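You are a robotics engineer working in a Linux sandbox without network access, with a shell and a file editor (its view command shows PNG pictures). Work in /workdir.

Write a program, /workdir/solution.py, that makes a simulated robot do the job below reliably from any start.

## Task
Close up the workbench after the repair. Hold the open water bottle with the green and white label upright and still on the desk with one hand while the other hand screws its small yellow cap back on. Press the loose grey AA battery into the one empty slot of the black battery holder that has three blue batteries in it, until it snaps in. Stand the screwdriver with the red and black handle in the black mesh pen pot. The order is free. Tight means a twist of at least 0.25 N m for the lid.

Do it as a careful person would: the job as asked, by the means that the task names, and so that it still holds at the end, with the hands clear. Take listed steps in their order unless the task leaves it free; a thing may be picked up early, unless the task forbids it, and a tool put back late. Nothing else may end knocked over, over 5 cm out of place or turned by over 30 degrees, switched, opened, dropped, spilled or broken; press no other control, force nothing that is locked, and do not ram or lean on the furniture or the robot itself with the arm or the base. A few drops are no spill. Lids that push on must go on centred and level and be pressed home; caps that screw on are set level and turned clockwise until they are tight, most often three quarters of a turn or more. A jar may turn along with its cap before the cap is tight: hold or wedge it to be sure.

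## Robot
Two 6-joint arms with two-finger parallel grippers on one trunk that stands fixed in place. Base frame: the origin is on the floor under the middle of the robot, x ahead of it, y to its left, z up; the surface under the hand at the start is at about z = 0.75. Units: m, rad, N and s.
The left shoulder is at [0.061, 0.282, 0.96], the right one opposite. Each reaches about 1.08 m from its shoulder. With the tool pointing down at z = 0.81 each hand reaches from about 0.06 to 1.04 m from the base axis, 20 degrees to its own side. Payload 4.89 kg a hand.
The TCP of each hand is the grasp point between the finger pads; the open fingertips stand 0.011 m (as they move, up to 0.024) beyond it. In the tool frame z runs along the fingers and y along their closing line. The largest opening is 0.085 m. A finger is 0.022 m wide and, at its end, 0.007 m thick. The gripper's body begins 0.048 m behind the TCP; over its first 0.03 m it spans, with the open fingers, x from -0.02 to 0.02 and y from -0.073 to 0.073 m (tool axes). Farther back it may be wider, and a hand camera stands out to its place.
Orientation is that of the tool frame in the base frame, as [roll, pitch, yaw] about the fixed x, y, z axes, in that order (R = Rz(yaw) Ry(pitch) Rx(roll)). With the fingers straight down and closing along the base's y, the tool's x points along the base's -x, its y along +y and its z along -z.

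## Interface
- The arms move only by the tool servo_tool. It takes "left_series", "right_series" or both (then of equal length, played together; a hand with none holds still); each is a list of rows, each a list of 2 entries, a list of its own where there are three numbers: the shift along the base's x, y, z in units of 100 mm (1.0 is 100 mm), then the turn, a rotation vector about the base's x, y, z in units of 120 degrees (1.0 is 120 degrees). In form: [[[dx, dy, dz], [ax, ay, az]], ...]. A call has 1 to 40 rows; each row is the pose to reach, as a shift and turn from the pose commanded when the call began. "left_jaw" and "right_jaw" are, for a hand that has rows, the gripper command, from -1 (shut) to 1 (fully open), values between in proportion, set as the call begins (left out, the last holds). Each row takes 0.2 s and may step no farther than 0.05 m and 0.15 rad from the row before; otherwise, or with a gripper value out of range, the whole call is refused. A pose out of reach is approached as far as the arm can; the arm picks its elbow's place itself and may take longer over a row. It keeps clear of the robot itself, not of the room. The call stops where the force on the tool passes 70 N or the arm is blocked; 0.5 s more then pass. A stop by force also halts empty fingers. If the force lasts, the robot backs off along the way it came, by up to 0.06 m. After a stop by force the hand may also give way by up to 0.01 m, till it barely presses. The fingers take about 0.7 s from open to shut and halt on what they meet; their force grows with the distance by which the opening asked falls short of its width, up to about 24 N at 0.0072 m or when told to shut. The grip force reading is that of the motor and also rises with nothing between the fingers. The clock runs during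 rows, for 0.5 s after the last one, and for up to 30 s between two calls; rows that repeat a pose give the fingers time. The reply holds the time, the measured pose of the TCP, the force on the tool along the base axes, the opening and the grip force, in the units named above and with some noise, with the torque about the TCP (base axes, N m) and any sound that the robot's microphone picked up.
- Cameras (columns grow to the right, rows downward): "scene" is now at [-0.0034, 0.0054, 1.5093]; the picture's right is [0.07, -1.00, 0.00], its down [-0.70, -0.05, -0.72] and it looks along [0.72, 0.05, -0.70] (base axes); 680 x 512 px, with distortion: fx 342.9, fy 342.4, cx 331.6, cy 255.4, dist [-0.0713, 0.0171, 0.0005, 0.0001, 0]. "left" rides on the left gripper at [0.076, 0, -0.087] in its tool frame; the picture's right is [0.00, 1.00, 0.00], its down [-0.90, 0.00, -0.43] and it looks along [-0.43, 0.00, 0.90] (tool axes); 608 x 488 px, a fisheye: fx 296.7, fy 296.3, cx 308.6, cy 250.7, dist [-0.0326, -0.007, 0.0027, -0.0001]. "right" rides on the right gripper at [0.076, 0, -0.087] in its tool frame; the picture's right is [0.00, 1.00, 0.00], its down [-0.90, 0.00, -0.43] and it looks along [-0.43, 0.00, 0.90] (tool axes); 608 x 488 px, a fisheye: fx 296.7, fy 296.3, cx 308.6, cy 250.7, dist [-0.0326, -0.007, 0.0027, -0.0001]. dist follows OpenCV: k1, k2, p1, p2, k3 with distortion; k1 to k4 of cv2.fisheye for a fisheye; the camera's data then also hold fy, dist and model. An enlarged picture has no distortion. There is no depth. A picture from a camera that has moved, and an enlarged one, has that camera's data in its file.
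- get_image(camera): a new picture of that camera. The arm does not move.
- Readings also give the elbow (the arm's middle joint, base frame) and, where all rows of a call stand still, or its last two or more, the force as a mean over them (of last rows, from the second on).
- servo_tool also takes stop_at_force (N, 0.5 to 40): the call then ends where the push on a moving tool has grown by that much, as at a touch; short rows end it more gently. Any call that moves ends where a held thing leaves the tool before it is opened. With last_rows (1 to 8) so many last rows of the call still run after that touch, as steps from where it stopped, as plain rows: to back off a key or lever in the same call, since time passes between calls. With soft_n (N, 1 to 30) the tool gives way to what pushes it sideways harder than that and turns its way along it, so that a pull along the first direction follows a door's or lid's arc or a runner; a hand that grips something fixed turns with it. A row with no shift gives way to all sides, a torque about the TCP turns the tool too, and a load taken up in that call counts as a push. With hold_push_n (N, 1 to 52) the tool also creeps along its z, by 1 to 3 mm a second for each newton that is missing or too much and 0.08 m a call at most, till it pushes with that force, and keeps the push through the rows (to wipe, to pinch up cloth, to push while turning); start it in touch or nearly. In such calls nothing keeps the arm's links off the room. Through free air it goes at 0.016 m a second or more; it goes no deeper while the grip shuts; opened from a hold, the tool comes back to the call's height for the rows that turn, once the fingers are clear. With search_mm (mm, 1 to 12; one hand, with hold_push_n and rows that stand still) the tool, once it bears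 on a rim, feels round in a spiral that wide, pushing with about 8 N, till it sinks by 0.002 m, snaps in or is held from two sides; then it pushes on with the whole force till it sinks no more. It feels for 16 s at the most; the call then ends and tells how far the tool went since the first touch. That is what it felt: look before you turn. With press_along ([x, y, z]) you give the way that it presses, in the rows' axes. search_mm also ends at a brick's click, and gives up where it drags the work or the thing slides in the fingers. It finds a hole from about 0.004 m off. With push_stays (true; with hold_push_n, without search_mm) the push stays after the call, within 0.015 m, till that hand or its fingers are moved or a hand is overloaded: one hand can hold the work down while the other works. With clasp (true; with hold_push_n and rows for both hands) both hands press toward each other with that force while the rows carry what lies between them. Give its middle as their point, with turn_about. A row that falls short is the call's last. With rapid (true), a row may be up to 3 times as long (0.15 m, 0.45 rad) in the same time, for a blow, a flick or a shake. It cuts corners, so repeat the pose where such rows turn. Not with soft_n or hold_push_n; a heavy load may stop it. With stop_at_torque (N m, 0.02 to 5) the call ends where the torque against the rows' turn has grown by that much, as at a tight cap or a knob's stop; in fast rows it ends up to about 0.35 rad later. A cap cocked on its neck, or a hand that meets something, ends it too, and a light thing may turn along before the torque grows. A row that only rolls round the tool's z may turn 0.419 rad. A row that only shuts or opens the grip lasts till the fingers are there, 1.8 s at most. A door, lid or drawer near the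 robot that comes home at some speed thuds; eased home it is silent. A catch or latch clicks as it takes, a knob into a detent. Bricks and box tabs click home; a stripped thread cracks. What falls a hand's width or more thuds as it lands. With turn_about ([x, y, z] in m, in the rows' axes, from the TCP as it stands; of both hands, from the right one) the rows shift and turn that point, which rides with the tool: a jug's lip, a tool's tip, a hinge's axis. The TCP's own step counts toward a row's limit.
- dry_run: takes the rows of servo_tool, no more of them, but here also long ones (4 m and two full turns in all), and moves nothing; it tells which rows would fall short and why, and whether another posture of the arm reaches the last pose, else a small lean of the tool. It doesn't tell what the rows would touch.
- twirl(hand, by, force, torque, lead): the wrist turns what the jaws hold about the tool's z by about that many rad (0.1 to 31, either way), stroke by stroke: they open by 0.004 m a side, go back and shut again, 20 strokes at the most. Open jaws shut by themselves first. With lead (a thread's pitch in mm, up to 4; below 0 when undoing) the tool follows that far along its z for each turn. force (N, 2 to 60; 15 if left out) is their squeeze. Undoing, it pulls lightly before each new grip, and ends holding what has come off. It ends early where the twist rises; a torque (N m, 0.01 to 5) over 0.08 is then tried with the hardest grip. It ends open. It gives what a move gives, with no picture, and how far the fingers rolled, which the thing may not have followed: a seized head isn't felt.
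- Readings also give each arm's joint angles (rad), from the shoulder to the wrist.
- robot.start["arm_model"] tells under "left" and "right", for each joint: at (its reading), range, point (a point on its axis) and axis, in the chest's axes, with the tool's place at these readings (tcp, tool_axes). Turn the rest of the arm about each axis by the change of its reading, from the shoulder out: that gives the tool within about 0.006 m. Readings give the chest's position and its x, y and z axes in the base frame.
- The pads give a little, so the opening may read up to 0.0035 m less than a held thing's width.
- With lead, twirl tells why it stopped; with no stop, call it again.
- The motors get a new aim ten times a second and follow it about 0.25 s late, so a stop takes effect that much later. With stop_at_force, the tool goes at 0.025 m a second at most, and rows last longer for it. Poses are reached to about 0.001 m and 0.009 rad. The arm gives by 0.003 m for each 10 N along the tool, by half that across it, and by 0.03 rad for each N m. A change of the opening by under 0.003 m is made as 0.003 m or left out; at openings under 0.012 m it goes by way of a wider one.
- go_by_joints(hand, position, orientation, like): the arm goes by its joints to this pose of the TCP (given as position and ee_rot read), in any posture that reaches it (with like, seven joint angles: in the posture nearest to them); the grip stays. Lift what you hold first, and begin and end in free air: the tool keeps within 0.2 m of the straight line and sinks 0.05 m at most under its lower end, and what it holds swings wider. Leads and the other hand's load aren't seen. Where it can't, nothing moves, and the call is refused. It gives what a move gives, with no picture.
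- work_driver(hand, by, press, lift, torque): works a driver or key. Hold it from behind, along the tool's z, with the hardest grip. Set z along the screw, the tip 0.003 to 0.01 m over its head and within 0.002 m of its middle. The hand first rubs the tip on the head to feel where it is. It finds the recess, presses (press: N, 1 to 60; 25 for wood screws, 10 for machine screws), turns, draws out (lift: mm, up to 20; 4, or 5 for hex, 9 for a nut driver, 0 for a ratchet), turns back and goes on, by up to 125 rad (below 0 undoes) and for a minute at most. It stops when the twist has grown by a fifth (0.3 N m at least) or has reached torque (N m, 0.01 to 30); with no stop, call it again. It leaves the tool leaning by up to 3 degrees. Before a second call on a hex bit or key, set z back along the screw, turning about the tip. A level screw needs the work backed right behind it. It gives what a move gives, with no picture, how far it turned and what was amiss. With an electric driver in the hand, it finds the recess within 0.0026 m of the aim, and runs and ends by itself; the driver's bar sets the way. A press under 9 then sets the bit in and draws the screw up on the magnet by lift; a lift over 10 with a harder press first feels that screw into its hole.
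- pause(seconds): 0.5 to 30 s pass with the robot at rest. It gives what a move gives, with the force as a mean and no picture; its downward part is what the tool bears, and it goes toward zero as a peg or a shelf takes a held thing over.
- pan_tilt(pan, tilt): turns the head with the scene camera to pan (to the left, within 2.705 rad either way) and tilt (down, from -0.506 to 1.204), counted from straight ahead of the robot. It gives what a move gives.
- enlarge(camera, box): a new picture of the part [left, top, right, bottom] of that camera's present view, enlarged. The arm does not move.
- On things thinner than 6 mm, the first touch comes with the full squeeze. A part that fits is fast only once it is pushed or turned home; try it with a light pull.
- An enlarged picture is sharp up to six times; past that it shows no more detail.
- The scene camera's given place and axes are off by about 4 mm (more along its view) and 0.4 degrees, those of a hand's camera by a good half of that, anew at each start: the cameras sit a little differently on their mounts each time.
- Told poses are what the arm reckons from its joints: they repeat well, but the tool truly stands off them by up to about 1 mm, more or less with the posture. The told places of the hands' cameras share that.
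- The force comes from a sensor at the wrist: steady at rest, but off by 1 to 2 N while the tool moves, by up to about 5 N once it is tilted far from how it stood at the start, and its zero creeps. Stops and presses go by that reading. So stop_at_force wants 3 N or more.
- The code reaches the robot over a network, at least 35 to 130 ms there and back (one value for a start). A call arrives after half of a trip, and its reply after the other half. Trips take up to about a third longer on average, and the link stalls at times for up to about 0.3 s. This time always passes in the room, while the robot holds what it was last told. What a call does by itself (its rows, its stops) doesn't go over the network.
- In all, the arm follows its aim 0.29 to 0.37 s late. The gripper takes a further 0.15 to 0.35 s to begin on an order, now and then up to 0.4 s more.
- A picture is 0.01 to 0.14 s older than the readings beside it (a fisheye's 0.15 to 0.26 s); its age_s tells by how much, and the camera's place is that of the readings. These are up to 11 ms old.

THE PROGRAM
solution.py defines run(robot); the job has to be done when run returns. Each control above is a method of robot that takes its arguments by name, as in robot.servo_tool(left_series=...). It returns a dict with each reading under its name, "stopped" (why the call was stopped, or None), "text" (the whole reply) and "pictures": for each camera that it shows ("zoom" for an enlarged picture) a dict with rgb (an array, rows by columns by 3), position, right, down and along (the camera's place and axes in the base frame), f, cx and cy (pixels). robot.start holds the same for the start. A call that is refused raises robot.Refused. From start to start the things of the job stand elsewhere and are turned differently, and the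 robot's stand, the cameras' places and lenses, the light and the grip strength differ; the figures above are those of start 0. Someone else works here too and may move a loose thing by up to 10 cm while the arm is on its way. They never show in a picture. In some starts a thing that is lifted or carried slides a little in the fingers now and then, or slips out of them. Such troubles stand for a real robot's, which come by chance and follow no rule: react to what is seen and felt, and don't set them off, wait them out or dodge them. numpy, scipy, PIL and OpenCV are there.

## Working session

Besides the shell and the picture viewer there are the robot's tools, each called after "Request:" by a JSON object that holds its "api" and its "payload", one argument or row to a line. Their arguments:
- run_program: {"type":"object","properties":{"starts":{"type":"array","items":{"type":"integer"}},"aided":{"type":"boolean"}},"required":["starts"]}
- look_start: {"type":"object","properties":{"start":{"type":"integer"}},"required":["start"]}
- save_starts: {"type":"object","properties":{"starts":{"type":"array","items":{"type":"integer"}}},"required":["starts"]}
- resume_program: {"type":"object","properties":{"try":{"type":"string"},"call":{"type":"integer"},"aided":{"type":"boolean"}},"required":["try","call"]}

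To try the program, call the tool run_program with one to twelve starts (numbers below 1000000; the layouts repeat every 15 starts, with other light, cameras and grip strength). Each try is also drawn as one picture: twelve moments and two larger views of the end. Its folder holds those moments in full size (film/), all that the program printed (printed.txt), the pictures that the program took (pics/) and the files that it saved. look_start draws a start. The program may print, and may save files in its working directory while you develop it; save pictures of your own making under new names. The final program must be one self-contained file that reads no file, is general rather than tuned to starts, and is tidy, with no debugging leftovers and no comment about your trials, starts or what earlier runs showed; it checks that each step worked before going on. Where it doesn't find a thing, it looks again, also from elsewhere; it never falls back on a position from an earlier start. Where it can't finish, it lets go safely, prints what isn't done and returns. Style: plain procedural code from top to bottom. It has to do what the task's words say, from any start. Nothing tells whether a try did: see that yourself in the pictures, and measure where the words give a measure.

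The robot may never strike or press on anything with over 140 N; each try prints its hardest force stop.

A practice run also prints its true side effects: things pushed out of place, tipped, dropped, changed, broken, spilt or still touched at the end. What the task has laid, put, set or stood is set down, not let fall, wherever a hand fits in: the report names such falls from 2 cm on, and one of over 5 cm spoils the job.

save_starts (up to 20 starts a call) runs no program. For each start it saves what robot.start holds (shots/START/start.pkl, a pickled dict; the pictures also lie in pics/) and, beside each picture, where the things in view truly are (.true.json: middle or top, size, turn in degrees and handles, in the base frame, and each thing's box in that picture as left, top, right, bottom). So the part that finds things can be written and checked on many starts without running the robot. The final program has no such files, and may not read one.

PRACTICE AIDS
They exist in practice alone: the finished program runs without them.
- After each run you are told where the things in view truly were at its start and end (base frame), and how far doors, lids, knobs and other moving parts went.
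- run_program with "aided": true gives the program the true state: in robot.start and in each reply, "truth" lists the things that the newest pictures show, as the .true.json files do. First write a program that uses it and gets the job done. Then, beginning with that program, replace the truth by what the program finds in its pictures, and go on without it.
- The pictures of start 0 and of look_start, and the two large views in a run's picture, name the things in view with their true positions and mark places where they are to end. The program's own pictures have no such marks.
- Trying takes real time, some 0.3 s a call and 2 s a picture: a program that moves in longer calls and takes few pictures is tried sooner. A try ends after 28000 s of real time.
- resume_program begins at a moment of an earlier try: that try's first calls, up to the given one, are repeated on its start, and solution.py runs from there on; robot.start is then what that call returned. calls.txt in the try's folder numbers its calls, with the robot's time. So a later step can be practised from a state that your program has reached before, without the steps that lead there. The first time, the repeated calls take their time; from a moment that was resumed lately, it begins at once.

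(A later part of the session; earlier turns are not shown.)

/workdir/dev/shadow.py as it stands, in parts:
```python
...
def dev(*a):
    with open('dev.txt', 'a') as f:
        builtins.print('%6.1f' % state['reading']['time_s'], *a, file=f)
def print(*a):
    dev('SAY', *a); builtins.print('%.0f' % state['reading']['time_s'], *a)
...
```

```bash
cd /workdir; cut -c1-170 runs/018_start0/dev.txt | head -130
```

```text
  26.4 map_desk (np.float64(0.666), array([-0.56,  0.28]), 73, {'left': array([-0.03,  0.03]), 'right': array([-0.02,  0.01]), 'scene': array([0., 0.])})
  64.8 grain_matches 1658
  64.8 fit_mount (array([-4.8, -3. ,  8.1]), array([ 0.2 , -0.07,  0.06]))
  64.8 grain_matches 2204
  64.8 fit_mount (array([ 1. , -0.2, -3.6]), array([ 0.24, -0.07, -0.15]))
  64.8 find v4 l bottle reach 0.270 sure 2.54 err [-1.1  0.5] 0.0
  64.8 find v4 l battery reach 0.270 sure 1.71 err [-0.2  0.2] 0.8
  64.8 find v5 l pot reach 0.270 sure 2.39 err [-0.4  0.3] 0.0
  64.8 find v5 l cap reach 0.270 sure 1.56 err [-0.4 -0.2] 0.0
  64.8 find v6 l cap reach 0.270 sure 1.57 err [-0.4 -0.3] 0.0
  64.8 find v7 r screwdriver reach 0.270 sure 2.21 err [-0.2  2.8] -1.2
  64.8 find v9 r cap reach 0.270 sure 1.60 err [-0.4  0.1] 0.0
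  64.8 survey DONE cpu 19
  85.2 plan_hold ('left', 'room 0.030', array([ 0.81, -0.47, -0.36]), array([-0.31,  0.18, -0.93]))
  85.2 plan_hold ('right', 'room 0.030', array([ 0.72,  0.6 , -0.36]), array([-0.27, -0.23, -0.93]))
  90.8 find v10 r bottle reach 0.010 sure 2.21 err [ 0.4 -1.4] 0.0
  90.8 find v10 r battery reach 0.010 sure 1.82 err [0.4 1.4] 0.0
  90.8 find v10 r pot reach 0.010 sure 1.61 err [2.6 0.3] 0.0
  90.8 find v10 r cap reach 0.010 sure 1.59 err [0.5 0.1] 0.0
  90.8 plan_grasp ('right', 'room 0.028', array([ 0.,  0., -1.]), array([-0.77,  0.64,  0.  ]))
  95.2 find v11 r cap reach 0.008 sure 1.54 err [ 0.1 -0.8] 0.0
  97.4 find v12 r cap reach 0.008 sure 1.57 err [ 0.1 -0.8] 0.0
 100.3 feel_towards (False, array([-0.4,  0. , -0.4]), 'tip', np.float64(4.8), 'held', None)
 104.0 follow v14 cap slid [ 0.  0. -0.] -0.0 deg q 0.99 elev 89.6 err [ 0.1 -0.1  0.4] tilt 0 at [0.51, -0.011, 0.782]
 107.7     servo_tool ['heard: thud', 'stopped in row 10 (right hand): the held thing left the tool; the commanded pose is now th']
 107.7 SAY Could not yet cap the bottle: the right hand was stopped: stopped in row 10 (right hand): the held thing left the tool; the commanded pose is now the measured 
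 119.5 TRUE MOVE cap [0.51, -0.011, 0.782] seen at 104 -> [0.475, 0.027, 0.756] -156.0 180
 141.6 find v15 l bottle reach 0.270 sure 2.74 err [-1.1  0.5] 0.0
 141.6 find v15 l cap reach 0.270 sure 1.59 err [0.9 0.5] 0.0
 141.6 find v15 l battery reach 0.270 sure 1.67 err [0.6 0.2] -0.8
 141.6 find v16 l pot reach 0.270 sure 2.14 err [-1.4 -0.2] 0.0
 141.6 find v16 l cap reach 0.270 sure 1.62 err [ 0.5 -0.6] 0.0
 141.6 find v16 l battery reach 0.270 sure 1.98 err [-0.2 -1.2] 0.8
 141.6 find v17 l cap reach 0.270 sure 1.65 err [1.1 0.9] 0.0
 141.6 find v18 r screwdriver reach 0.270 sure 2.21 err [-0.6  3.4] -1.2
 141.6 find v20 r cap reach 0.270 sure 1.61 err [1.1 2.6] 0.0
 161.1 find v21 l holder reach 0.270 sure 2.54 err [ 0.4 -2. ] -0.3
 173.1 find v22 l bottle reach 0.010 sure 1.55 err [-0.2 -0.1] 0.0
 173.1 find v22 l cap reach 0.010 sure 1.51 err [ 1.1 -0.2] 0.0
 173.1 find v22 l battery reach 0.010 sure 2.14 err [ 0.4 -0.2] 0.0
 173.1 plan_grasp ('left', 'room 0.024', array([ 0.,  0., -1.]), array([-0.,  1.,  0.]))
 178.3 find v23 l battery reach 0.008 sure 1.53 err [-0.6 -0.8] 0.0
 183.1 find v24 l battery reach 0.008 sure 1.38 err [-1.  -0.8] -0.8
 188.6 feel_towards (False, array([-0.2, -0.4,  0.6]), 'tip', np.float64(4.3), 'held', None)
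 192.3 follow v26 battery slid [-0.  0.  0.] -0.0 deg q 0.96 elev 0.0 err [-0.7  0.1  0.4] tilt 1 at [0.569, 0.23, 0.782]
 192.3 rim_darkness 0.46
 205.9 find v28 l holder reach 0.010 sure 1.97 err [-0.8 -1.2] -1.2
 205.9 follow v29 battery slid [ 0.3  0.  -0.3] 0.3 deg q 0.83 elev -0.4 err [ 0.   0.3 -0.6] tilt 1 at [0.849, 0.374, 1.089]
 212.3 find v30 l holder reach 0.008 sure 2.18 err [-1.2  0.8] -1.1
 212.3 follow v31 battery slid [ 0.2  0.  -0.2] 0.2 deg q 0.83 elev 0.1 err [-0.2 -0.2 -0.2] tilt 1 at [0.903, 0.402, 0.82]
 216.5 follow v32 battery slid [ 0.3  0.  -0.3] 0.3 deg q 0.82 elev 0.0 err [ 0.2  0.1 -1.1] tilt 1 at [0.921, 0.374, 0.794]
 222.7     servo_tool ['stopped in row 15 (left hand): the force on the tool changed by as much as was asked; the ']
 222.7 feel_towards (True, array([ 0.4,  0.1, 12. ]), 'tip', np.float64(19.6), 'held', np.float64(24.0))
 235.1     servo_tool ['stopped in row 16 (left hand): the force on the tool changed by as much as was asked; the ']
 235.1 feel_towards (True, array([-0. ,  0.2, 12.5]), 'tip', np.float64(24.5), 'held', None)
 235.1 touch_top 24.5
 237.9     servo_tool ['heard: snap']
 239.3 press_home 11.3
 239.3 fit_battery DONE cpu 49
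 251.2 plan_grasp ('left', 'room 0.030', array([ 0.18, -0.62, -0.77]), array([ 0.21, -0.74,  0.64]))
 251.2 plan_pot ('left', 'room 0.030', array([ 0.55, -0.28, -0.79]), array([-0.66,  0.43, -0.61]))
 251.2 plan_grasp ('right', 'room 0.030', array([ 0.18, -0.62, -0.77]), array([ 0.21, -0.74,  0.64]))
 251.2 plan_pot ('right', 'room 0.030', array([ 0.55,  0.28, -0.79]), array([-0.66, -0.43, -0.61]))
 255.1 find v33 r pot reach 0.010 sure 1.82 err [-0.3 -0.6] 0.0
 255.1 find v33 r screwdriver reach 0.010 sure 2.31 err [-0.2  2.8] -1.2
 255.1 plan_grasp ('right', 'room 0.030', array([ 0.18, -0.62, -0.77]), array([ 0.21, -0.74,  0.64]))
 264.2 find v34 r screwdriver reach 0.008 sure 1.70 err [0.2 2.4] -1.2
 267.6 find v35 r screwdriver reach 0.008 sure 1.76 err [0.2 2.6] -1.2
 273.1 feel_towards (False, array([-0. ,  0.2, -0.1]), 'tip', np.float64(3.8), 'held', None)
 277.3 follow v37 screwdriver slid [-0. -0.  0.] -0.1 deg q 0.99 elev -0.1 err [-2.3 -1.9 -1.9] tilt 0 at [0.519, -0.353, 0.784]
 284.2 find v38 r bottle reach 0.010 sure 0.00 err [-14.8 -14.7] 0.0
 284.2 find v38 r bottle reach 0.140 sure 0.00 err [ 98.8 -82.6] 0.0
 284.2 find v38 r cap reach 0.010 sure 1.64 err [0.5 1.9] 0.0
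 284.2 find v38 r pot reach 0.010 sure 1.09 err [1.2 3. ] 0.0
 284.2 follow v39 screwdriver slid [-0.1 -0.1  0. ] 0.0 deg q 0.92 elev -40.0 err [-1.6 -1.4 -2.3] tilt 40 at [0.581, -0.115, 1.052]
 284.2 plan_pot ('right', 'room 0.030', array([ 0.55,  0.27, -0.79]), array([-0.66, -0.43, -0.61]))
 294.4 follow v40 screwdriver slid [ 0.  -0.2  0.3] 0.9 deg q 0.86 elev -76.5 err [-1.7 -1.6 -1.9] tilt 78 at [0.6, -0.06, 0.946]
 297.1 find v41 l pot reach 0.008 sure 0.88 err [-1.8  0. ] 0.0
 303.2     servo_tool ['stopped in row 27 (right hand): the force on the tool changed by as much as was asked; the']
 303.2 feel_towards (True, array([ 0.7,  0.4, 17.7]), 'tip', np.float64(119.7), 'held', np.float64(76.9))
 303.2 find v42 l pot reach 0.008 sure 0.68 err [-2.2  0.4] 0.0
 303.2 find v43 l pot reach 0.010 sure 0.74 err [-2.4  0.6] 0.0
 303.2 find v43 l pot reach 0.140 sure 0.74 err [-2.4  0.6] 0.0
 309.0 TRUE MOVE screwdriver [0.6, -0.06, 0.825] seen at 303 -> [0.591, -0.071, 0.816] 36.0 58
 309.0 red_over_pot True
 309.0 stand_screwdriver DONE cpu 59
 318.9 plan_hold ('left', 'room 0.030', array([ 0.81, -0.47, -0.36]), array([-0.31,  0.18, -0.93]))
 318.9 plan_hold ('right', 'room 0.030', array([ 0.72,  0.6 , -0.36]), array([-0.27, -0.23, -0.93]))
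 324.7 find v45 r bottle reach 0.010 sure 0.91 err [-0.6 -0.5] 0.0
 324.7 find v45 r bottle reach 0.140 sure 0.91 err [-0.6 -0.5] 0.0
 324.7 find v45 r pot reach 0.010 sure 1.50 err [-1.4  1.5] 0.0
 324.7 find v45 r cap reach 0.010 sure 1.60 err [1.4 1.9] 0.0
 324.7 plan_grasp ('right', 'room 0.030', array([ 0.,  0., -1.]), array([-1.,  0.,  0.]))
 328.3 find v46 r cap reach 0.008 sure 1.58 err [ 2.3 -0.5] 0.0
 330.4 find v47 r cap reach 0.008 sure 1.60 err [ 2.7 -0.1] 0.0
 333.3 feel_towards (False, array([-0.2, -0.1, -0.3]), 'tip', np.float64(5.0), 'held', None)
 337.0 follow v49 cap slid [ 0.1 -0.  -0. ] -0.1 deg q 0.98 elev 89.9 err [-2.8  0.  -0.2] tilt 180 at [0.475, 0.027, 0.781]
 343.1 find v50 r pot reach 0.010 sure 1.55 err [-0.5  1.1] 0.0
 343.1 find v50 r bottle reach 0.010 sure 2.05 err [-0.2 -1. ] 0.0
 343.1 find v51 r bottle reach 0.008 sure 1.92 err [-0.2 -0.6] 0.0
 343.1 plan_hold ('left', 'room 0.030', array([ 0.81, -0.47, -0.36]), array([-0.31,  0.18, -0.93]))
 354.0 find v52 r bottle reach 0.008 sure 2.12 err [0.4 0.3] 0.0
 356.6 find v53 r bottle reach 0.008 sure 2.09 err [0.4 0. ] 0.0
 360.7 feel_towards (False, array([0.7, 0.2, 0. ]), 'tip', np.float64(95.8), 'held', None)
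 368.5 find v54 r bottle reach 0.008 sure 2.01 err [ 0.2 -1.1] 0.0
 368.5 follow v55 cap slid [ 0.2 -0.  -0.2] -0.0 deg q 0.80 elev 89.8 err [-1.8 -0.  -0.1] tilt 180 at [0.57, 0.13, 1.03]
 374.0 follow v56 cap slid [ 0.3  0.  -0.3] 0.3 deg q 0.78 elev 89.5 err [-1.8 -0.3 -0.4] tilt 180 at [0.57, 0.13, 0.988]
 378.9     servo_tool ['stopped in row 10 (right hand): the force on the tool changed by as much as was asked; the']
 378.9 feel_towards (True, array([-0.2,  0.3, 13.8]), 'tip', np.float64(215.0), 'held', np.float64(219.8))
 378.9 follow v57 cap slid [ 0.1 -0.  -0. ] -0.2 deg q 0.74 elev 89.6 err [-2.5 -0.4  0.5] tilt 180 at [0.57, 0.13, 0.97]
 397.3     servo_tool ['the right tool went since the first touch: [0.0048, -0.0024, 0.0]']
 397.3 follow v58 cap slid [ 0.2 -0.  -0.2] 0.2 deg q 0.76 elev 89.7 err [-2.5 -0.1  0.4] tilt 180 at [0.575, 0.127, 0.97]
 401.8 find v59 r bottle reach 0.008 sure 2.09 err [ 0.6 -0.7] 0.0
 401.8 follow v60 cap slid [ 0.2 -0.  -0.2] 0.1 deg q 0.81 elev 89.7 err [-1.9  0.6 -0.2] tilt 180 at [0.571, 0.129, 1.03]
 407.1 follow v61 cap slid [ 0.1 -0.  -0.1] -0.1 deg q 0.78 elev 89.7 err [-1.7 -0.3  0.2] tilt 180 at [0.571, 0.13, 0.988]
 413.4     servo_tool ['stopped in row 9 (right hand): the force on the tool changed by as much as was asked; the ']
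 413.4 feel_towards (True, array([-0.2, -0.1, 13.5]), 'tip', np.float64(214.9), 'held', np.float64(219.5))
 413.4 follow v62 cap slid [ 0.1 -0.   0. ] -0.4 deg q 0.73 elev 89.7 err [-1.9  0.   0.6] tilt 180 at [0.571, 0.13, 0.97]
 431.6     servo_tool ['the right tool went since the first touch: [0.005, -0.0026, 0.0001]']
 431.6 follow v63 cap slid [ 0.2 -0.  -0.2] 0.2 deg q 0.76 elev 89.6 err [-2.1  0.5  0.5] tilt 180 at [0.576, 0.127, 0.97]
 436.3 find v64 r bottle reach 0.008 sure 2.01 err [0.4 0.1] 0.0
 436.3 follow v65 cap slid [ 0.2 -0.  -0.2] -0.2 deg q 0.80 elev 89.8 err [-1.8  0.   0.4] tilt 180 at [0.571, 0.13, 1.03]
 439.3 follow v66 cap slid [ 0.2 -0.  -0.3] 0.2 deg q 0.79 elev 89.9 err [-2.1 -0.4  0.6] tilt 180 at [0.571, 0.13, 0.989]
 444.4     servo_tool ['stopped in row 9 (right hand): the force on the tool changed by as much as was asked; the ']
 444.4 feel_towards (True, array([-0.2, -0.3, 13.8]), 'tip', np.float64(215.0), 'held', np.float64(219.8))
 444.4 follow v67 cap slid [ 0.2 -0.  -0.2] -0.0 deg q 0.72 elev 89.7 err [-1.5 -0.2  0.4] tilt 180 at [0.571, 0.13, 0.97]
 462.8     servo_tool ['the right tool went since the first touch: [0.0051, -0.0019, 0.0001]']
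 462.8 follow v68 cap slid [ 0.2 -0.  -0.3] 0.3 deg q 0.77 elev 89.9 err [-1.9 -0.1  0.3] tilt 180 at [0.576, 0.128, 0.97]
 465.8 SAY Could not yet cap the bottle: the cap would not sit on the neck.
 475.9     servo_tool ['stopped in row 17 (right hand): the force on the tool changed by as much as was asked; the']
```

```bash
cd /workdir && cat > dev/brief.sh <<'EOF'
#!/bin/sh
# the lines of a shadow log that matter
grep -v -E "grain_matches|plan_|DONE|force on the tool changed" $1/dev.txt | awk '!/find v/ || ($9+0<1.0 && $7+0<0.2 && $5!="bottle" && $5!="pot")' | sed -e 's/np.float64//g; s/array//g; s/  */ /g' | cut -c1-${2:-130}
EOF
chmod +x dev/brief.sh; for s in 7 9 2; do echo == $s; dev/brief.sh runs/018_start$s; done
```

```text
== 7
 25.2 map_desk ((0.468), ([-0.56, 0.23]), 50, {'left': ([-0.06, 0.06]), 'right': ([-0.04, 0.02]), 'scene': ([0., 0.])})
 65.8 fit_mount (([-1.5, -0.9, 0.1]), ([ 0.3 , -0.13, -0.03]))
 65.8 fit_mount (([-0.8, -0.3, -2.1]), ([-0.22, 0.11, -0.07]))
 107.6 feel_towards (False, ([ 0.7, 0.1, -0.1]), 'tip', (5.0), 'held', None)
 111.1 follow v14 cap slid [0.1 0. 0. ] -0.6 deg q 0.98 elev 89.7 err [ 0.3 -0.2 0.3] tilt 0 at [0.309, -0.06, 0.782]
 139.9 feel_towards (False, ([-0.1, 0.5, -0.2]), 'tip', (95.6), 'held', None)
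 147.7 follow v21 cap slid [ 0.1 0. -4.4] -0.2 deg q 0.90 elev 89.8 err [ 0.1 0.1 -0.6] tilt 1 at [0.296, 0.178, 1.033]
 150.6 follow v22 cap slid [-0.2 0. -4.2] -0.6 deg q 0.86 elev 89.3 err [-0.2 -0. 0.4] tilt 0 at [0.296, 0.178, 0.988]
 156.8 feel_towards (True, ([ 0.4, -0. , 7. ]), 'tip', (204.6), 'held', (213.0))
 156.8 follow v23 cap slid [-0.3 -0. -3.9] -1.9 deg q 0.81 elev 88.6 err [-0.3 -0.5 0.2] tilt 0 at [0.296, 0.178, 0.963]
 168.8 feel_towards (True, ([ 0.5, 0.2, 12.1]), 'tip', (219.6), 'held', None)
 168.8 touch_top 219.6
 201.2 twirl ['fingers rolled: 4.311', 'strokes: 4', 'stopped: the twist at the wrist rose to the torque asked for']
 227.6 tighten (True, ([0.23, 0.07, 0.33]), ([-1.6, -0.2, 0. ]))
 237.7 feel_towards (True, ([0.4, 0.4, 9.2]), 'tip', (216.7), 'held', None)
 237.7 touch_top 216.7
 293.1 feel_towards (False, ([-0.2, 0.3, 0.2]), 'tip', (3.3), 'held', None)
 296.4 follow v29 battery slid [-0.1 0. 0.1] 0.1 deg q 0.99 elev 0.1 err [-0. -0. 0.] tilt 1 at [0.369, 0.18, 0.782]
 318.6 feel_towards (True, ([ 0. , -0.5, 15. ]), 'tip', (2.8), 'held', (7.1))
 329.6 TRUE MOVE battery [0.369, 0.18, 0.782] seen at 296 -> [0.279, 0.08, 0.757] 90.0 14
 329.6 find v30 l screwdriver reach 0.010 sure 0.00 err [-13.8 -13.6] 173.4
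 329.6 find v30 l screwdriver reach 0.140 sure 0.00 err [-143.6 -143.4] 173.4
 350.7 feel_towards (False, ([0.1, 0.6, 0. ]), 'tip', (3.7), 'held', None)
 354.0 follow v34 battery slid [0.2 0.2 1.2] -0.1 deg q 0.97 elev 0.1 err [-0.7 0.4 0.1] tilt 15 at [0.279, 0.08, 0.781]
 354.0 rim_darkness 0.3
 364.6 follow v37 battery slid [-0.3 0.3 1.8] -0.5 deg q 0.92 elev 0.2 err [ 0.9 -16.6 -327. ] tilt 0 at [0.709, 0.314, 0.762]
 370.5 follow v39 battery slid [-0.2 0.2 1.8] -0.4 deg q 0.91 elev 0.1 err [-35.6 -16. -58.5] tilt 0 at [0.709, 0.314, 0.762]
 375.5 follow v40 battery slid [-0.3 0.2 1.8] -0.5 deg q 0.93 elev 0.4 err [ -1.7 -15. -33.2] tilt 0 at [0.709, 0.314, 0.762]
 381.6 feel_towards (True, ([ 0.5, 0. , 10. ]), 'tip', (19.1), 'held', (22.0))
 393.8 feel_towards (True, ([ 0.1, -0.4, 12.1]), 'tip', (24.0), 'held', None)
 393.8 touch_top 24.0
 396.5 servo_tool ['heard: snap']
 397.6 press_home 12.2
 429.5 feel_towards (False, ([-0.1, -0.1, -0.7]), 'tip', (3.5), 'held', None)
 433.0 follow v45 screwdriver slid [-0. 0. 0.] 0.0 deg q 0.99 elev 0.0 err [-1.9 0.2 -1. ] tilt 0 at [0.28, -0.195, 0.784]
 440.3 follow v48 screwdriver slid [-0.9 -1.3 2.3] -1.6 deg q 0.56 elev -16.3 err [-2.4 -1.1 0.8] tilt 19 at [0.324, -0.435, 1.077
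 459.8 SAY Could not yet stand the screwdriver in the pot: the screwdriver has shifted too far in the fingers.
 486.1 feel_towards (True, ([ 0.2, 0. , 18.8]), 'tip', (6.3), 'held', (13.2))
 497.7 TRUE MOVE screwdriver [0.379, -0.439, 0.946] seen at 460 -> [0.303, -0.336, 0.759] 44.0 0
 556.1 feel_towards (False, ([-0.3, -0.6, 0.2]), 'tip', (4.3), 'held', None)
 559.4 follow v60 screwdriver slid [ 0.1 -0. -0.1] 0.1 deg q 0.99 elev -0.0 err [-2.8 -0.2 -1. ] tilt 0 at [0.303, -0.336, 0.784]
 565.9 follow v62 screwdriver slid [ 0.3 1.4 -0.3] 0.0 deg q 0.64 elev -15.2 err [-2.6 0.9 -2.5] tilt 20 at [0.32, -0.469, 1.075]
 584.4 follow v63 screwdriver slid [ 0.5 1.6 -0.6] 0.2 deg q 0.72 elev -77.0 err [-1.9 1.1 -2.8] tilt 79 at [0.365, -0.471, 0.946]
 593.0 feel_towards (True, ([ 1.3, -0.2, 18.7]), 'tip', (114.5), 'held', (77.9))
 598.8 TRUE MOVE screwdriver [0.365, -0.474, 0.824] seen at 593 -> [0.367, -0.458, 0.816] -85.0 70
 598.8 red_over_pot True
== 9
 25.7 map_desk ((0.47), ([-0.56, 0.22]), 62, {'left': ([-0.01, -0. ]), 'right': ([ 0. , -0.04]), 'scene': ([0., 0.])})
 67.1 fit_mount (([-0.4, -0. , -2.3]), ([ 0.1 , 0.09, -0.18]))
 67.1 fit_mount (([ 1.6, 0.2, -2.3]), ([-0.01, 0.22, 0.02]))
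 102.1 feel_towards (False, ([ 0.4, -0.2, 0.4]), 'tip', (5.6), 'held', None)
 105.8 follow v14 cap slid [ 0. -0. -0.] -0.1 deg q 0.98 elev 89.9 err [0.6 0.2 0.6] tilt 0 at [0.31, -0.06, 0.782]
 131.4 feel_towards (False, ([-0.2, 0.1, -0.3]), 'tip', (95.5), 'held', None)
 139.0 follow v20 cap slid [-0.2 0. -6.1] -1.9 deg q 0.80 elev 87.7 err [ 1. -0.4 0.9] tilt 1 at [0.268, 0.253, 1.035]
 141.8 follow v21 cap slid [-0.1 0. -6.3] -1.5 deg q 0.80 elev 89.5 err [ 0.7 -0.4 0.4] tilt 2 at [0.268, 0.253, 0.989]
 150.0 feel_towards (True, ([-0.2, -0.2, 6.6]), 'tip', (202.3), 'held', (212.6))
 150.0 follow v22 cap slid [-0.4 0. -6.1] -1.8 deg q 0.78 elev 89.6 err [0.8 0.4 0.6] tilt 0 at [0.268, 0.252, 0.963]
 163.8 feel_towards (True, ([-0.3, 0.2, 11.9]), 'tip', (219.4), 'held', None)
 163.8 touch_top 219.4
 196.5 twirl ['fingers rolled: 4.049', 'strokes: 4', 'stopped: the twist at the wrist rose to the torque asked for']
 214.7 tighten (True, ([-0.01, 0. , 0.38]), ([-0.1, -0.2, 0.1]))
 225.2 feel_towards (True, ([0. , 0. , 9.2]), 'tip', (216.7), 'held', None)
 225.2 touch_top 216.7
 271.1 feel_towards (False, ([ 0.2, 0.3, -0.1]), 'tip', (3.5), 'held', None)
 274.7 follow v28 battery slid [-0. 0. -0.] -0.1 deg q 0.99 elev 0.2 err [ 0.1 -0.5 0.1] tilt 2 at [0.371, 0.18, 0.782]
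 278.3 servo_tool ['stopped in row 9 (left hand): the held thing left the tool; the commanded pose is now the ']
 278.3 SAY Could not yet fit the battery: the left hand was stopped: stopped in row 9 (left hand): the held thing left the tool; t
 292.9 TRUE MOVE battery [0.371, 0.18, 0.782] seen at 275 -> [0.369, 0.058, 0.757] -89.0 4
 348.4 feel_towards (False, ([-0.2, -0.3, 0.2]), 'tip', (4.4), 'held', None)
 351.8 follow v39 screwdriver slid [ 0.1 -0. -0.1] 0.1 deg q 0.99 elev 0.1 err [-4.1 0.3 -1.5] tilt 0 at [0.289, -0.17, 0.784]
 361.0 follow v41 screwdriver slid [ 0.2 0. -0.3] 0.3 deg q 0.96 elev -14.3 err [-3.9 -0.4 -1.9] tilt 15 at [0.301, -0.53, 1.076]
 378.4 follow v42 screwdriver slid [ 0.3 0. -0.6] 0.6 deg q 0.93 elev -77.1 err [-3.7 -0.3 -1.1] tilt 78 at [0.349, -0.488, 0.946]
 389.3 feel_towards (True, ([-0.1, 0.3, 18.9]), 'tip', (115.0), 'held', (78.2))
 394.5 TRUE MOVE screwdriver [0.349, -0.488, 0.825] seen at 389 -> [0.343, -0.494, 0.816] 39.0 58
 394.5 red_over_pot True
 437.2 feel_towards (False, ([ 0.2, 0.2, -0.5]), 'tip', (3.2), 'held', None)
 440.8 follow v50 battery slid [ 0. -0. -0.] 0.0 deg q 0.99 elev -0.0 err [ 0.2 -0.4 -0.4] tilt 3 at [0.369, 0.058, 0.782]
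 440.8 rim_darkness 0.52
 453.8 follow v53 battery slid [-0.3 0. 0.4] -0.3 deg q 0.82 elev 0.2 err [ 0.8 -15.7 -328.4] tilt 0 at [0.709, 0.315, 0.762]
 459.6 follow v55 battery slid [-0.2 -0.7 0. ] -0.0 deg q 0.78 elev -0.1 err [-34.8 -16.5 -57.7] tilt 0 at [0.709, 0.315, 0.762]
 466.0 follow v56 battery slid [-0.2 -0.7 0. ] 0.0 deg q 0.78 elev -0.0 err [ -0.6 -15.2 -33. ] tilt 0 at [0.709, 0.315, 0.762]
 471.9 feel_towards (True, ([ 0.5, -0.3, 12.1]), 'tip', (18.9), 'held', (24.1))
 484.9 feel_towards (True, ([ 0.1, 0.2, 12. ]), 'tip', (24.0), 'held', None)
 484.9 touch_top 24.0
 487.7 servo_tool ['heard: snap']
 488.8 press_home 11.2
== 2
 26.2 map_desk ((0.662), ([-0.56, 0.28]), 87, {'left': ([ 0.06, -0.06]), 'right': ([ 0.04, -0.08]), 'scene': ([0., 0.])})
 63.5 fit_mount (([ 1.7, 0.6, -1. ]), ([-0.02, -0.11, -0.43]))
 63.5 fit_mount (([-1.9, -0.6, 0.4]), ([-0.16, 0.11, 0.05]))
 101.3 feel_towards (False, ([-0.2, -0.1, -0.3]), 'tip', (5.0), 'held', None)
 105.5 follow v14 cap slid [-0. -0. 0.] 0.1 deg q 0.99 elev 89.8 err [-0.5 0.4 0.1] tilt 0 at [0.51, -0.011, 0.782]
 129.7 feel_towards (False, ([ 0.8, -0.3, -0.2]), 'tip', (95.6), 'held', None)
 137.0 follow v20 cap slid [ 0.2 -0.1 -0.1] -0.3 deg q 0.82 elev 80.2 err [-1. -0.2 0.1] tilt 10 at [0.577, -0.054, 1.028]
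 142.2 follow v21 cap slid [ 0.2 -0. -0.2] -0.1 deg q 0.83 elev 89.6 err [-0.7 -0.7 0.3] tilt 1 at [0.577, -0.054, 0.988]
 150.6 feel_towards (True, ([0.5, 0.1, 7. ]), 'tip', (208.6), 'held', (213.0))
 150.6 follow v22 cap slid [-0.2 0. 0.3] -0.6 deg q 0.81 elev 89.4 err [-0.9 -0.2 0.5] tilt 0 at [0.578, -0.054, 0.963]
 165.4 feel_towards (True, ([ 0.1, 0. , 12.3]), 'tip', (219.8), 'held', None)
 165.4 touch_top 219.8
 197.1 twirl ['fingers rolled: 4.346', 'strokes: 4', 'stopped: the twist at the wrist rose to the torque asked for']
 209.5 tighten (True, ([-0.02, 0.02, 0.32]), ([ 0.1, 0.1, -0.5]))
 222.0 feel_towards (True, ([0.5, 0.2, 9.3]), 'tip', (216.8), 'held', None)
 222.0 touch_top 216.8
 268.8 feel_towards (False, ([0. , 0.2, 0.8]), 'tip', (4.6), 'held', None)
 272.4 follow v28 battery slid [-0. 0. 0.] 0.0 deg q 0.99 elev -0.0 err [ 0.9 -0.9 0.1] tilt 2 at [0.571, 0.23, 0.782]
 272.4 rim_darkness 0.5
 285.9 follow v31 battery slid [ 0.1 0. -0.1] 0.2 deg q 0.86 elev -0.2 err [ 0.7 -0.6 0.5] tilt 1 at [0.848, 0.377, 1.09]
 292.1 follow v33 battery slid [ 0. 0. -0.] 0.1 deg q 0.88 elev -0.0 err [ 0.4 0. -0.1] tilt 1 at [0.903, 0.402, 0.82]
 295.9 follow v34 battery slid [ 0. 0. -0.] 0.1 deg q 0.85 elev 0.0 err [ 0.6 0.1 -0.2] tilt 1 at [0.92, 0.372, 0.795]
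 302.8 feel_towards (True, ([ 0.9, 0.2, 10.9]), 'tip', (18.9), 'held', (22.9))
 316.1 feel_towards (True, ([ 0.4, -0.1, 11.4]), 'tip', (23.4), 'held', None)
 316.1 touch_top 23.4
 318.9 servo_tool ['heard: snap']
 320.0 press_home 9.0
 356.2 feel_towards (False, ([0.2, 0. , 0.4]), 'tip', (4.3), 'held', None)
 359.8 follow v39 screwdriver slid [-0. -0. -0.] -0.1 deg q 0.99 elev -0.1 err [-0.3 -0. 0.2] tilt 0 at [0.487, -0.337, 0.784]
 368.7 follow v41 screwdriver slid [-0. -0. -0.] -0.4 deg q 0.95 elev -40.7 err [-0.3 0.1 -0.4] tilt 40 at [0.613, -0.191, 1.053]
 388.3 follow v42 screwdriver slid [ 0.1 -0.1 0.2] 0.9 deg q 0.94 elev -76.7 err [-0.8 -0.7 -0.1] tilt 83 at [0.608, -0.212, 0.948
 397.5 feel_towards (True, ([-0.1, 0. , 15.7]), 'tip', (116.6), 'held', (75.0))
 402.8 TRUE MOVE screwdriver [0.608, -0.211, 0.825] seen at 398 -> [0.61, -0.225, 0.816] 78.0 58
 402.8 red_over_pot True
```

```bash
cd /workdir && cat > dev/mont.py <<'EOF'
import sys, glob, cv2, numpy as np
# mont.py size cols run:n,n,n ...
size, cols = int(sys.argv[1]), int(sys.argv[2]); ims=[]
for a in sys.argv[3:]:
    run, ns = a.split(':')
    for n in ns.split(','):
        f = glob.glob('/workdir/runs/%s/v%03d_*.png' % (run, int(n)))[0]
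        im = cv2.resize(cv2.imread(f), (size, size), interpolation=cv2.INTER_AREA)
        cv2.putText(im, run[-8:]+':'+n, (3, 14), 0, 0.45, (255, 255, 255), 1); ims.append(im)
while len(ims) % cols: ims.append(ims[0]*0)
cv2.imwrite('/tmp/w/a.png', np.vstack([np.hstack(ims[i:i+cols]) for i in range(0, len(ims), cols)]))
EOF
python dev/mont.py 300 4 018_start0:11,12,13,14,46,47,48,49; grep -l "left the tool" runs/*/printed.txt; python -c "
import cv2; print(cv2.imread('runs/018_start0/v046_sight.png').shape)"
```

```text
runs/007_start6/printed.txt
runs/007_start7/printed.txt
runs/018_start0/printed.txt
runs/018_start9/printed.txt
(608, 608, 3)
```

View /tmp/w/a.png

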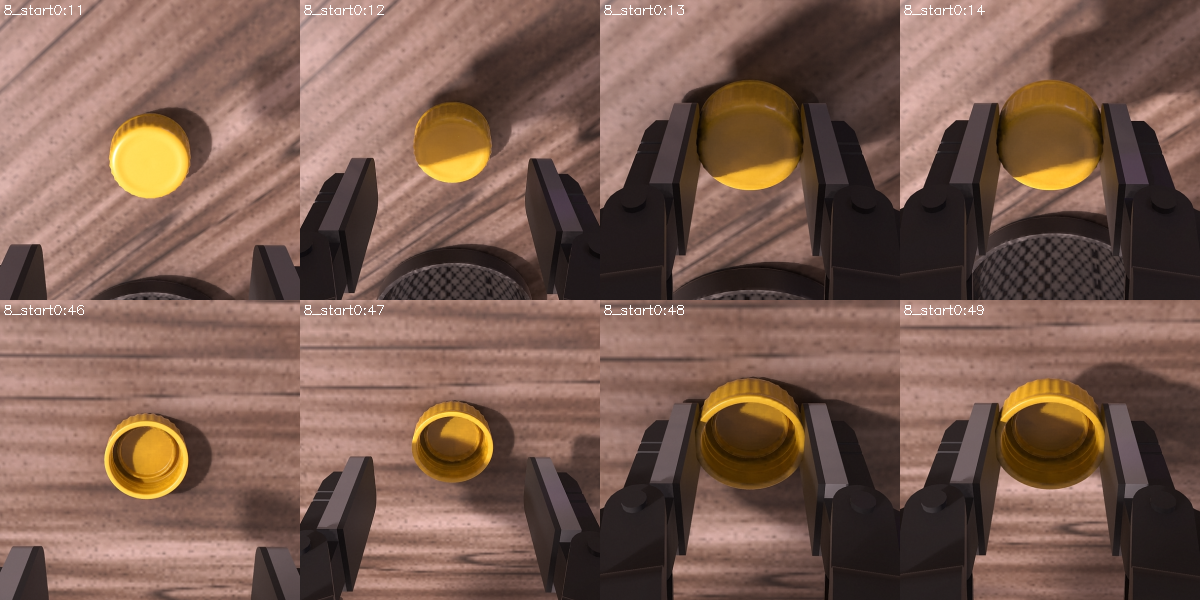

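```bash
cd /workdir && python dev/mont.py 300 4 018_start7:44,45,48,49,59,60,62,63 ; grep -B3 -A3 "left the tool" runs/007_start6/printed.txt runs/007_start7/printed.txt | cut -c1-220
```

```text
runs/007_start6/printed.txt:TROUBLE the right hand was stopped: stopped in row 5 (right hand): the held thing left the tool; the commanded pose is now the measured one 101.6
--
runs/007_start7/printed.txt:TROUBLE the left hand was stopped: stopped in row 5 (left hand): the held thing left the tool; the commanded pose is now the measured one 275.8
```

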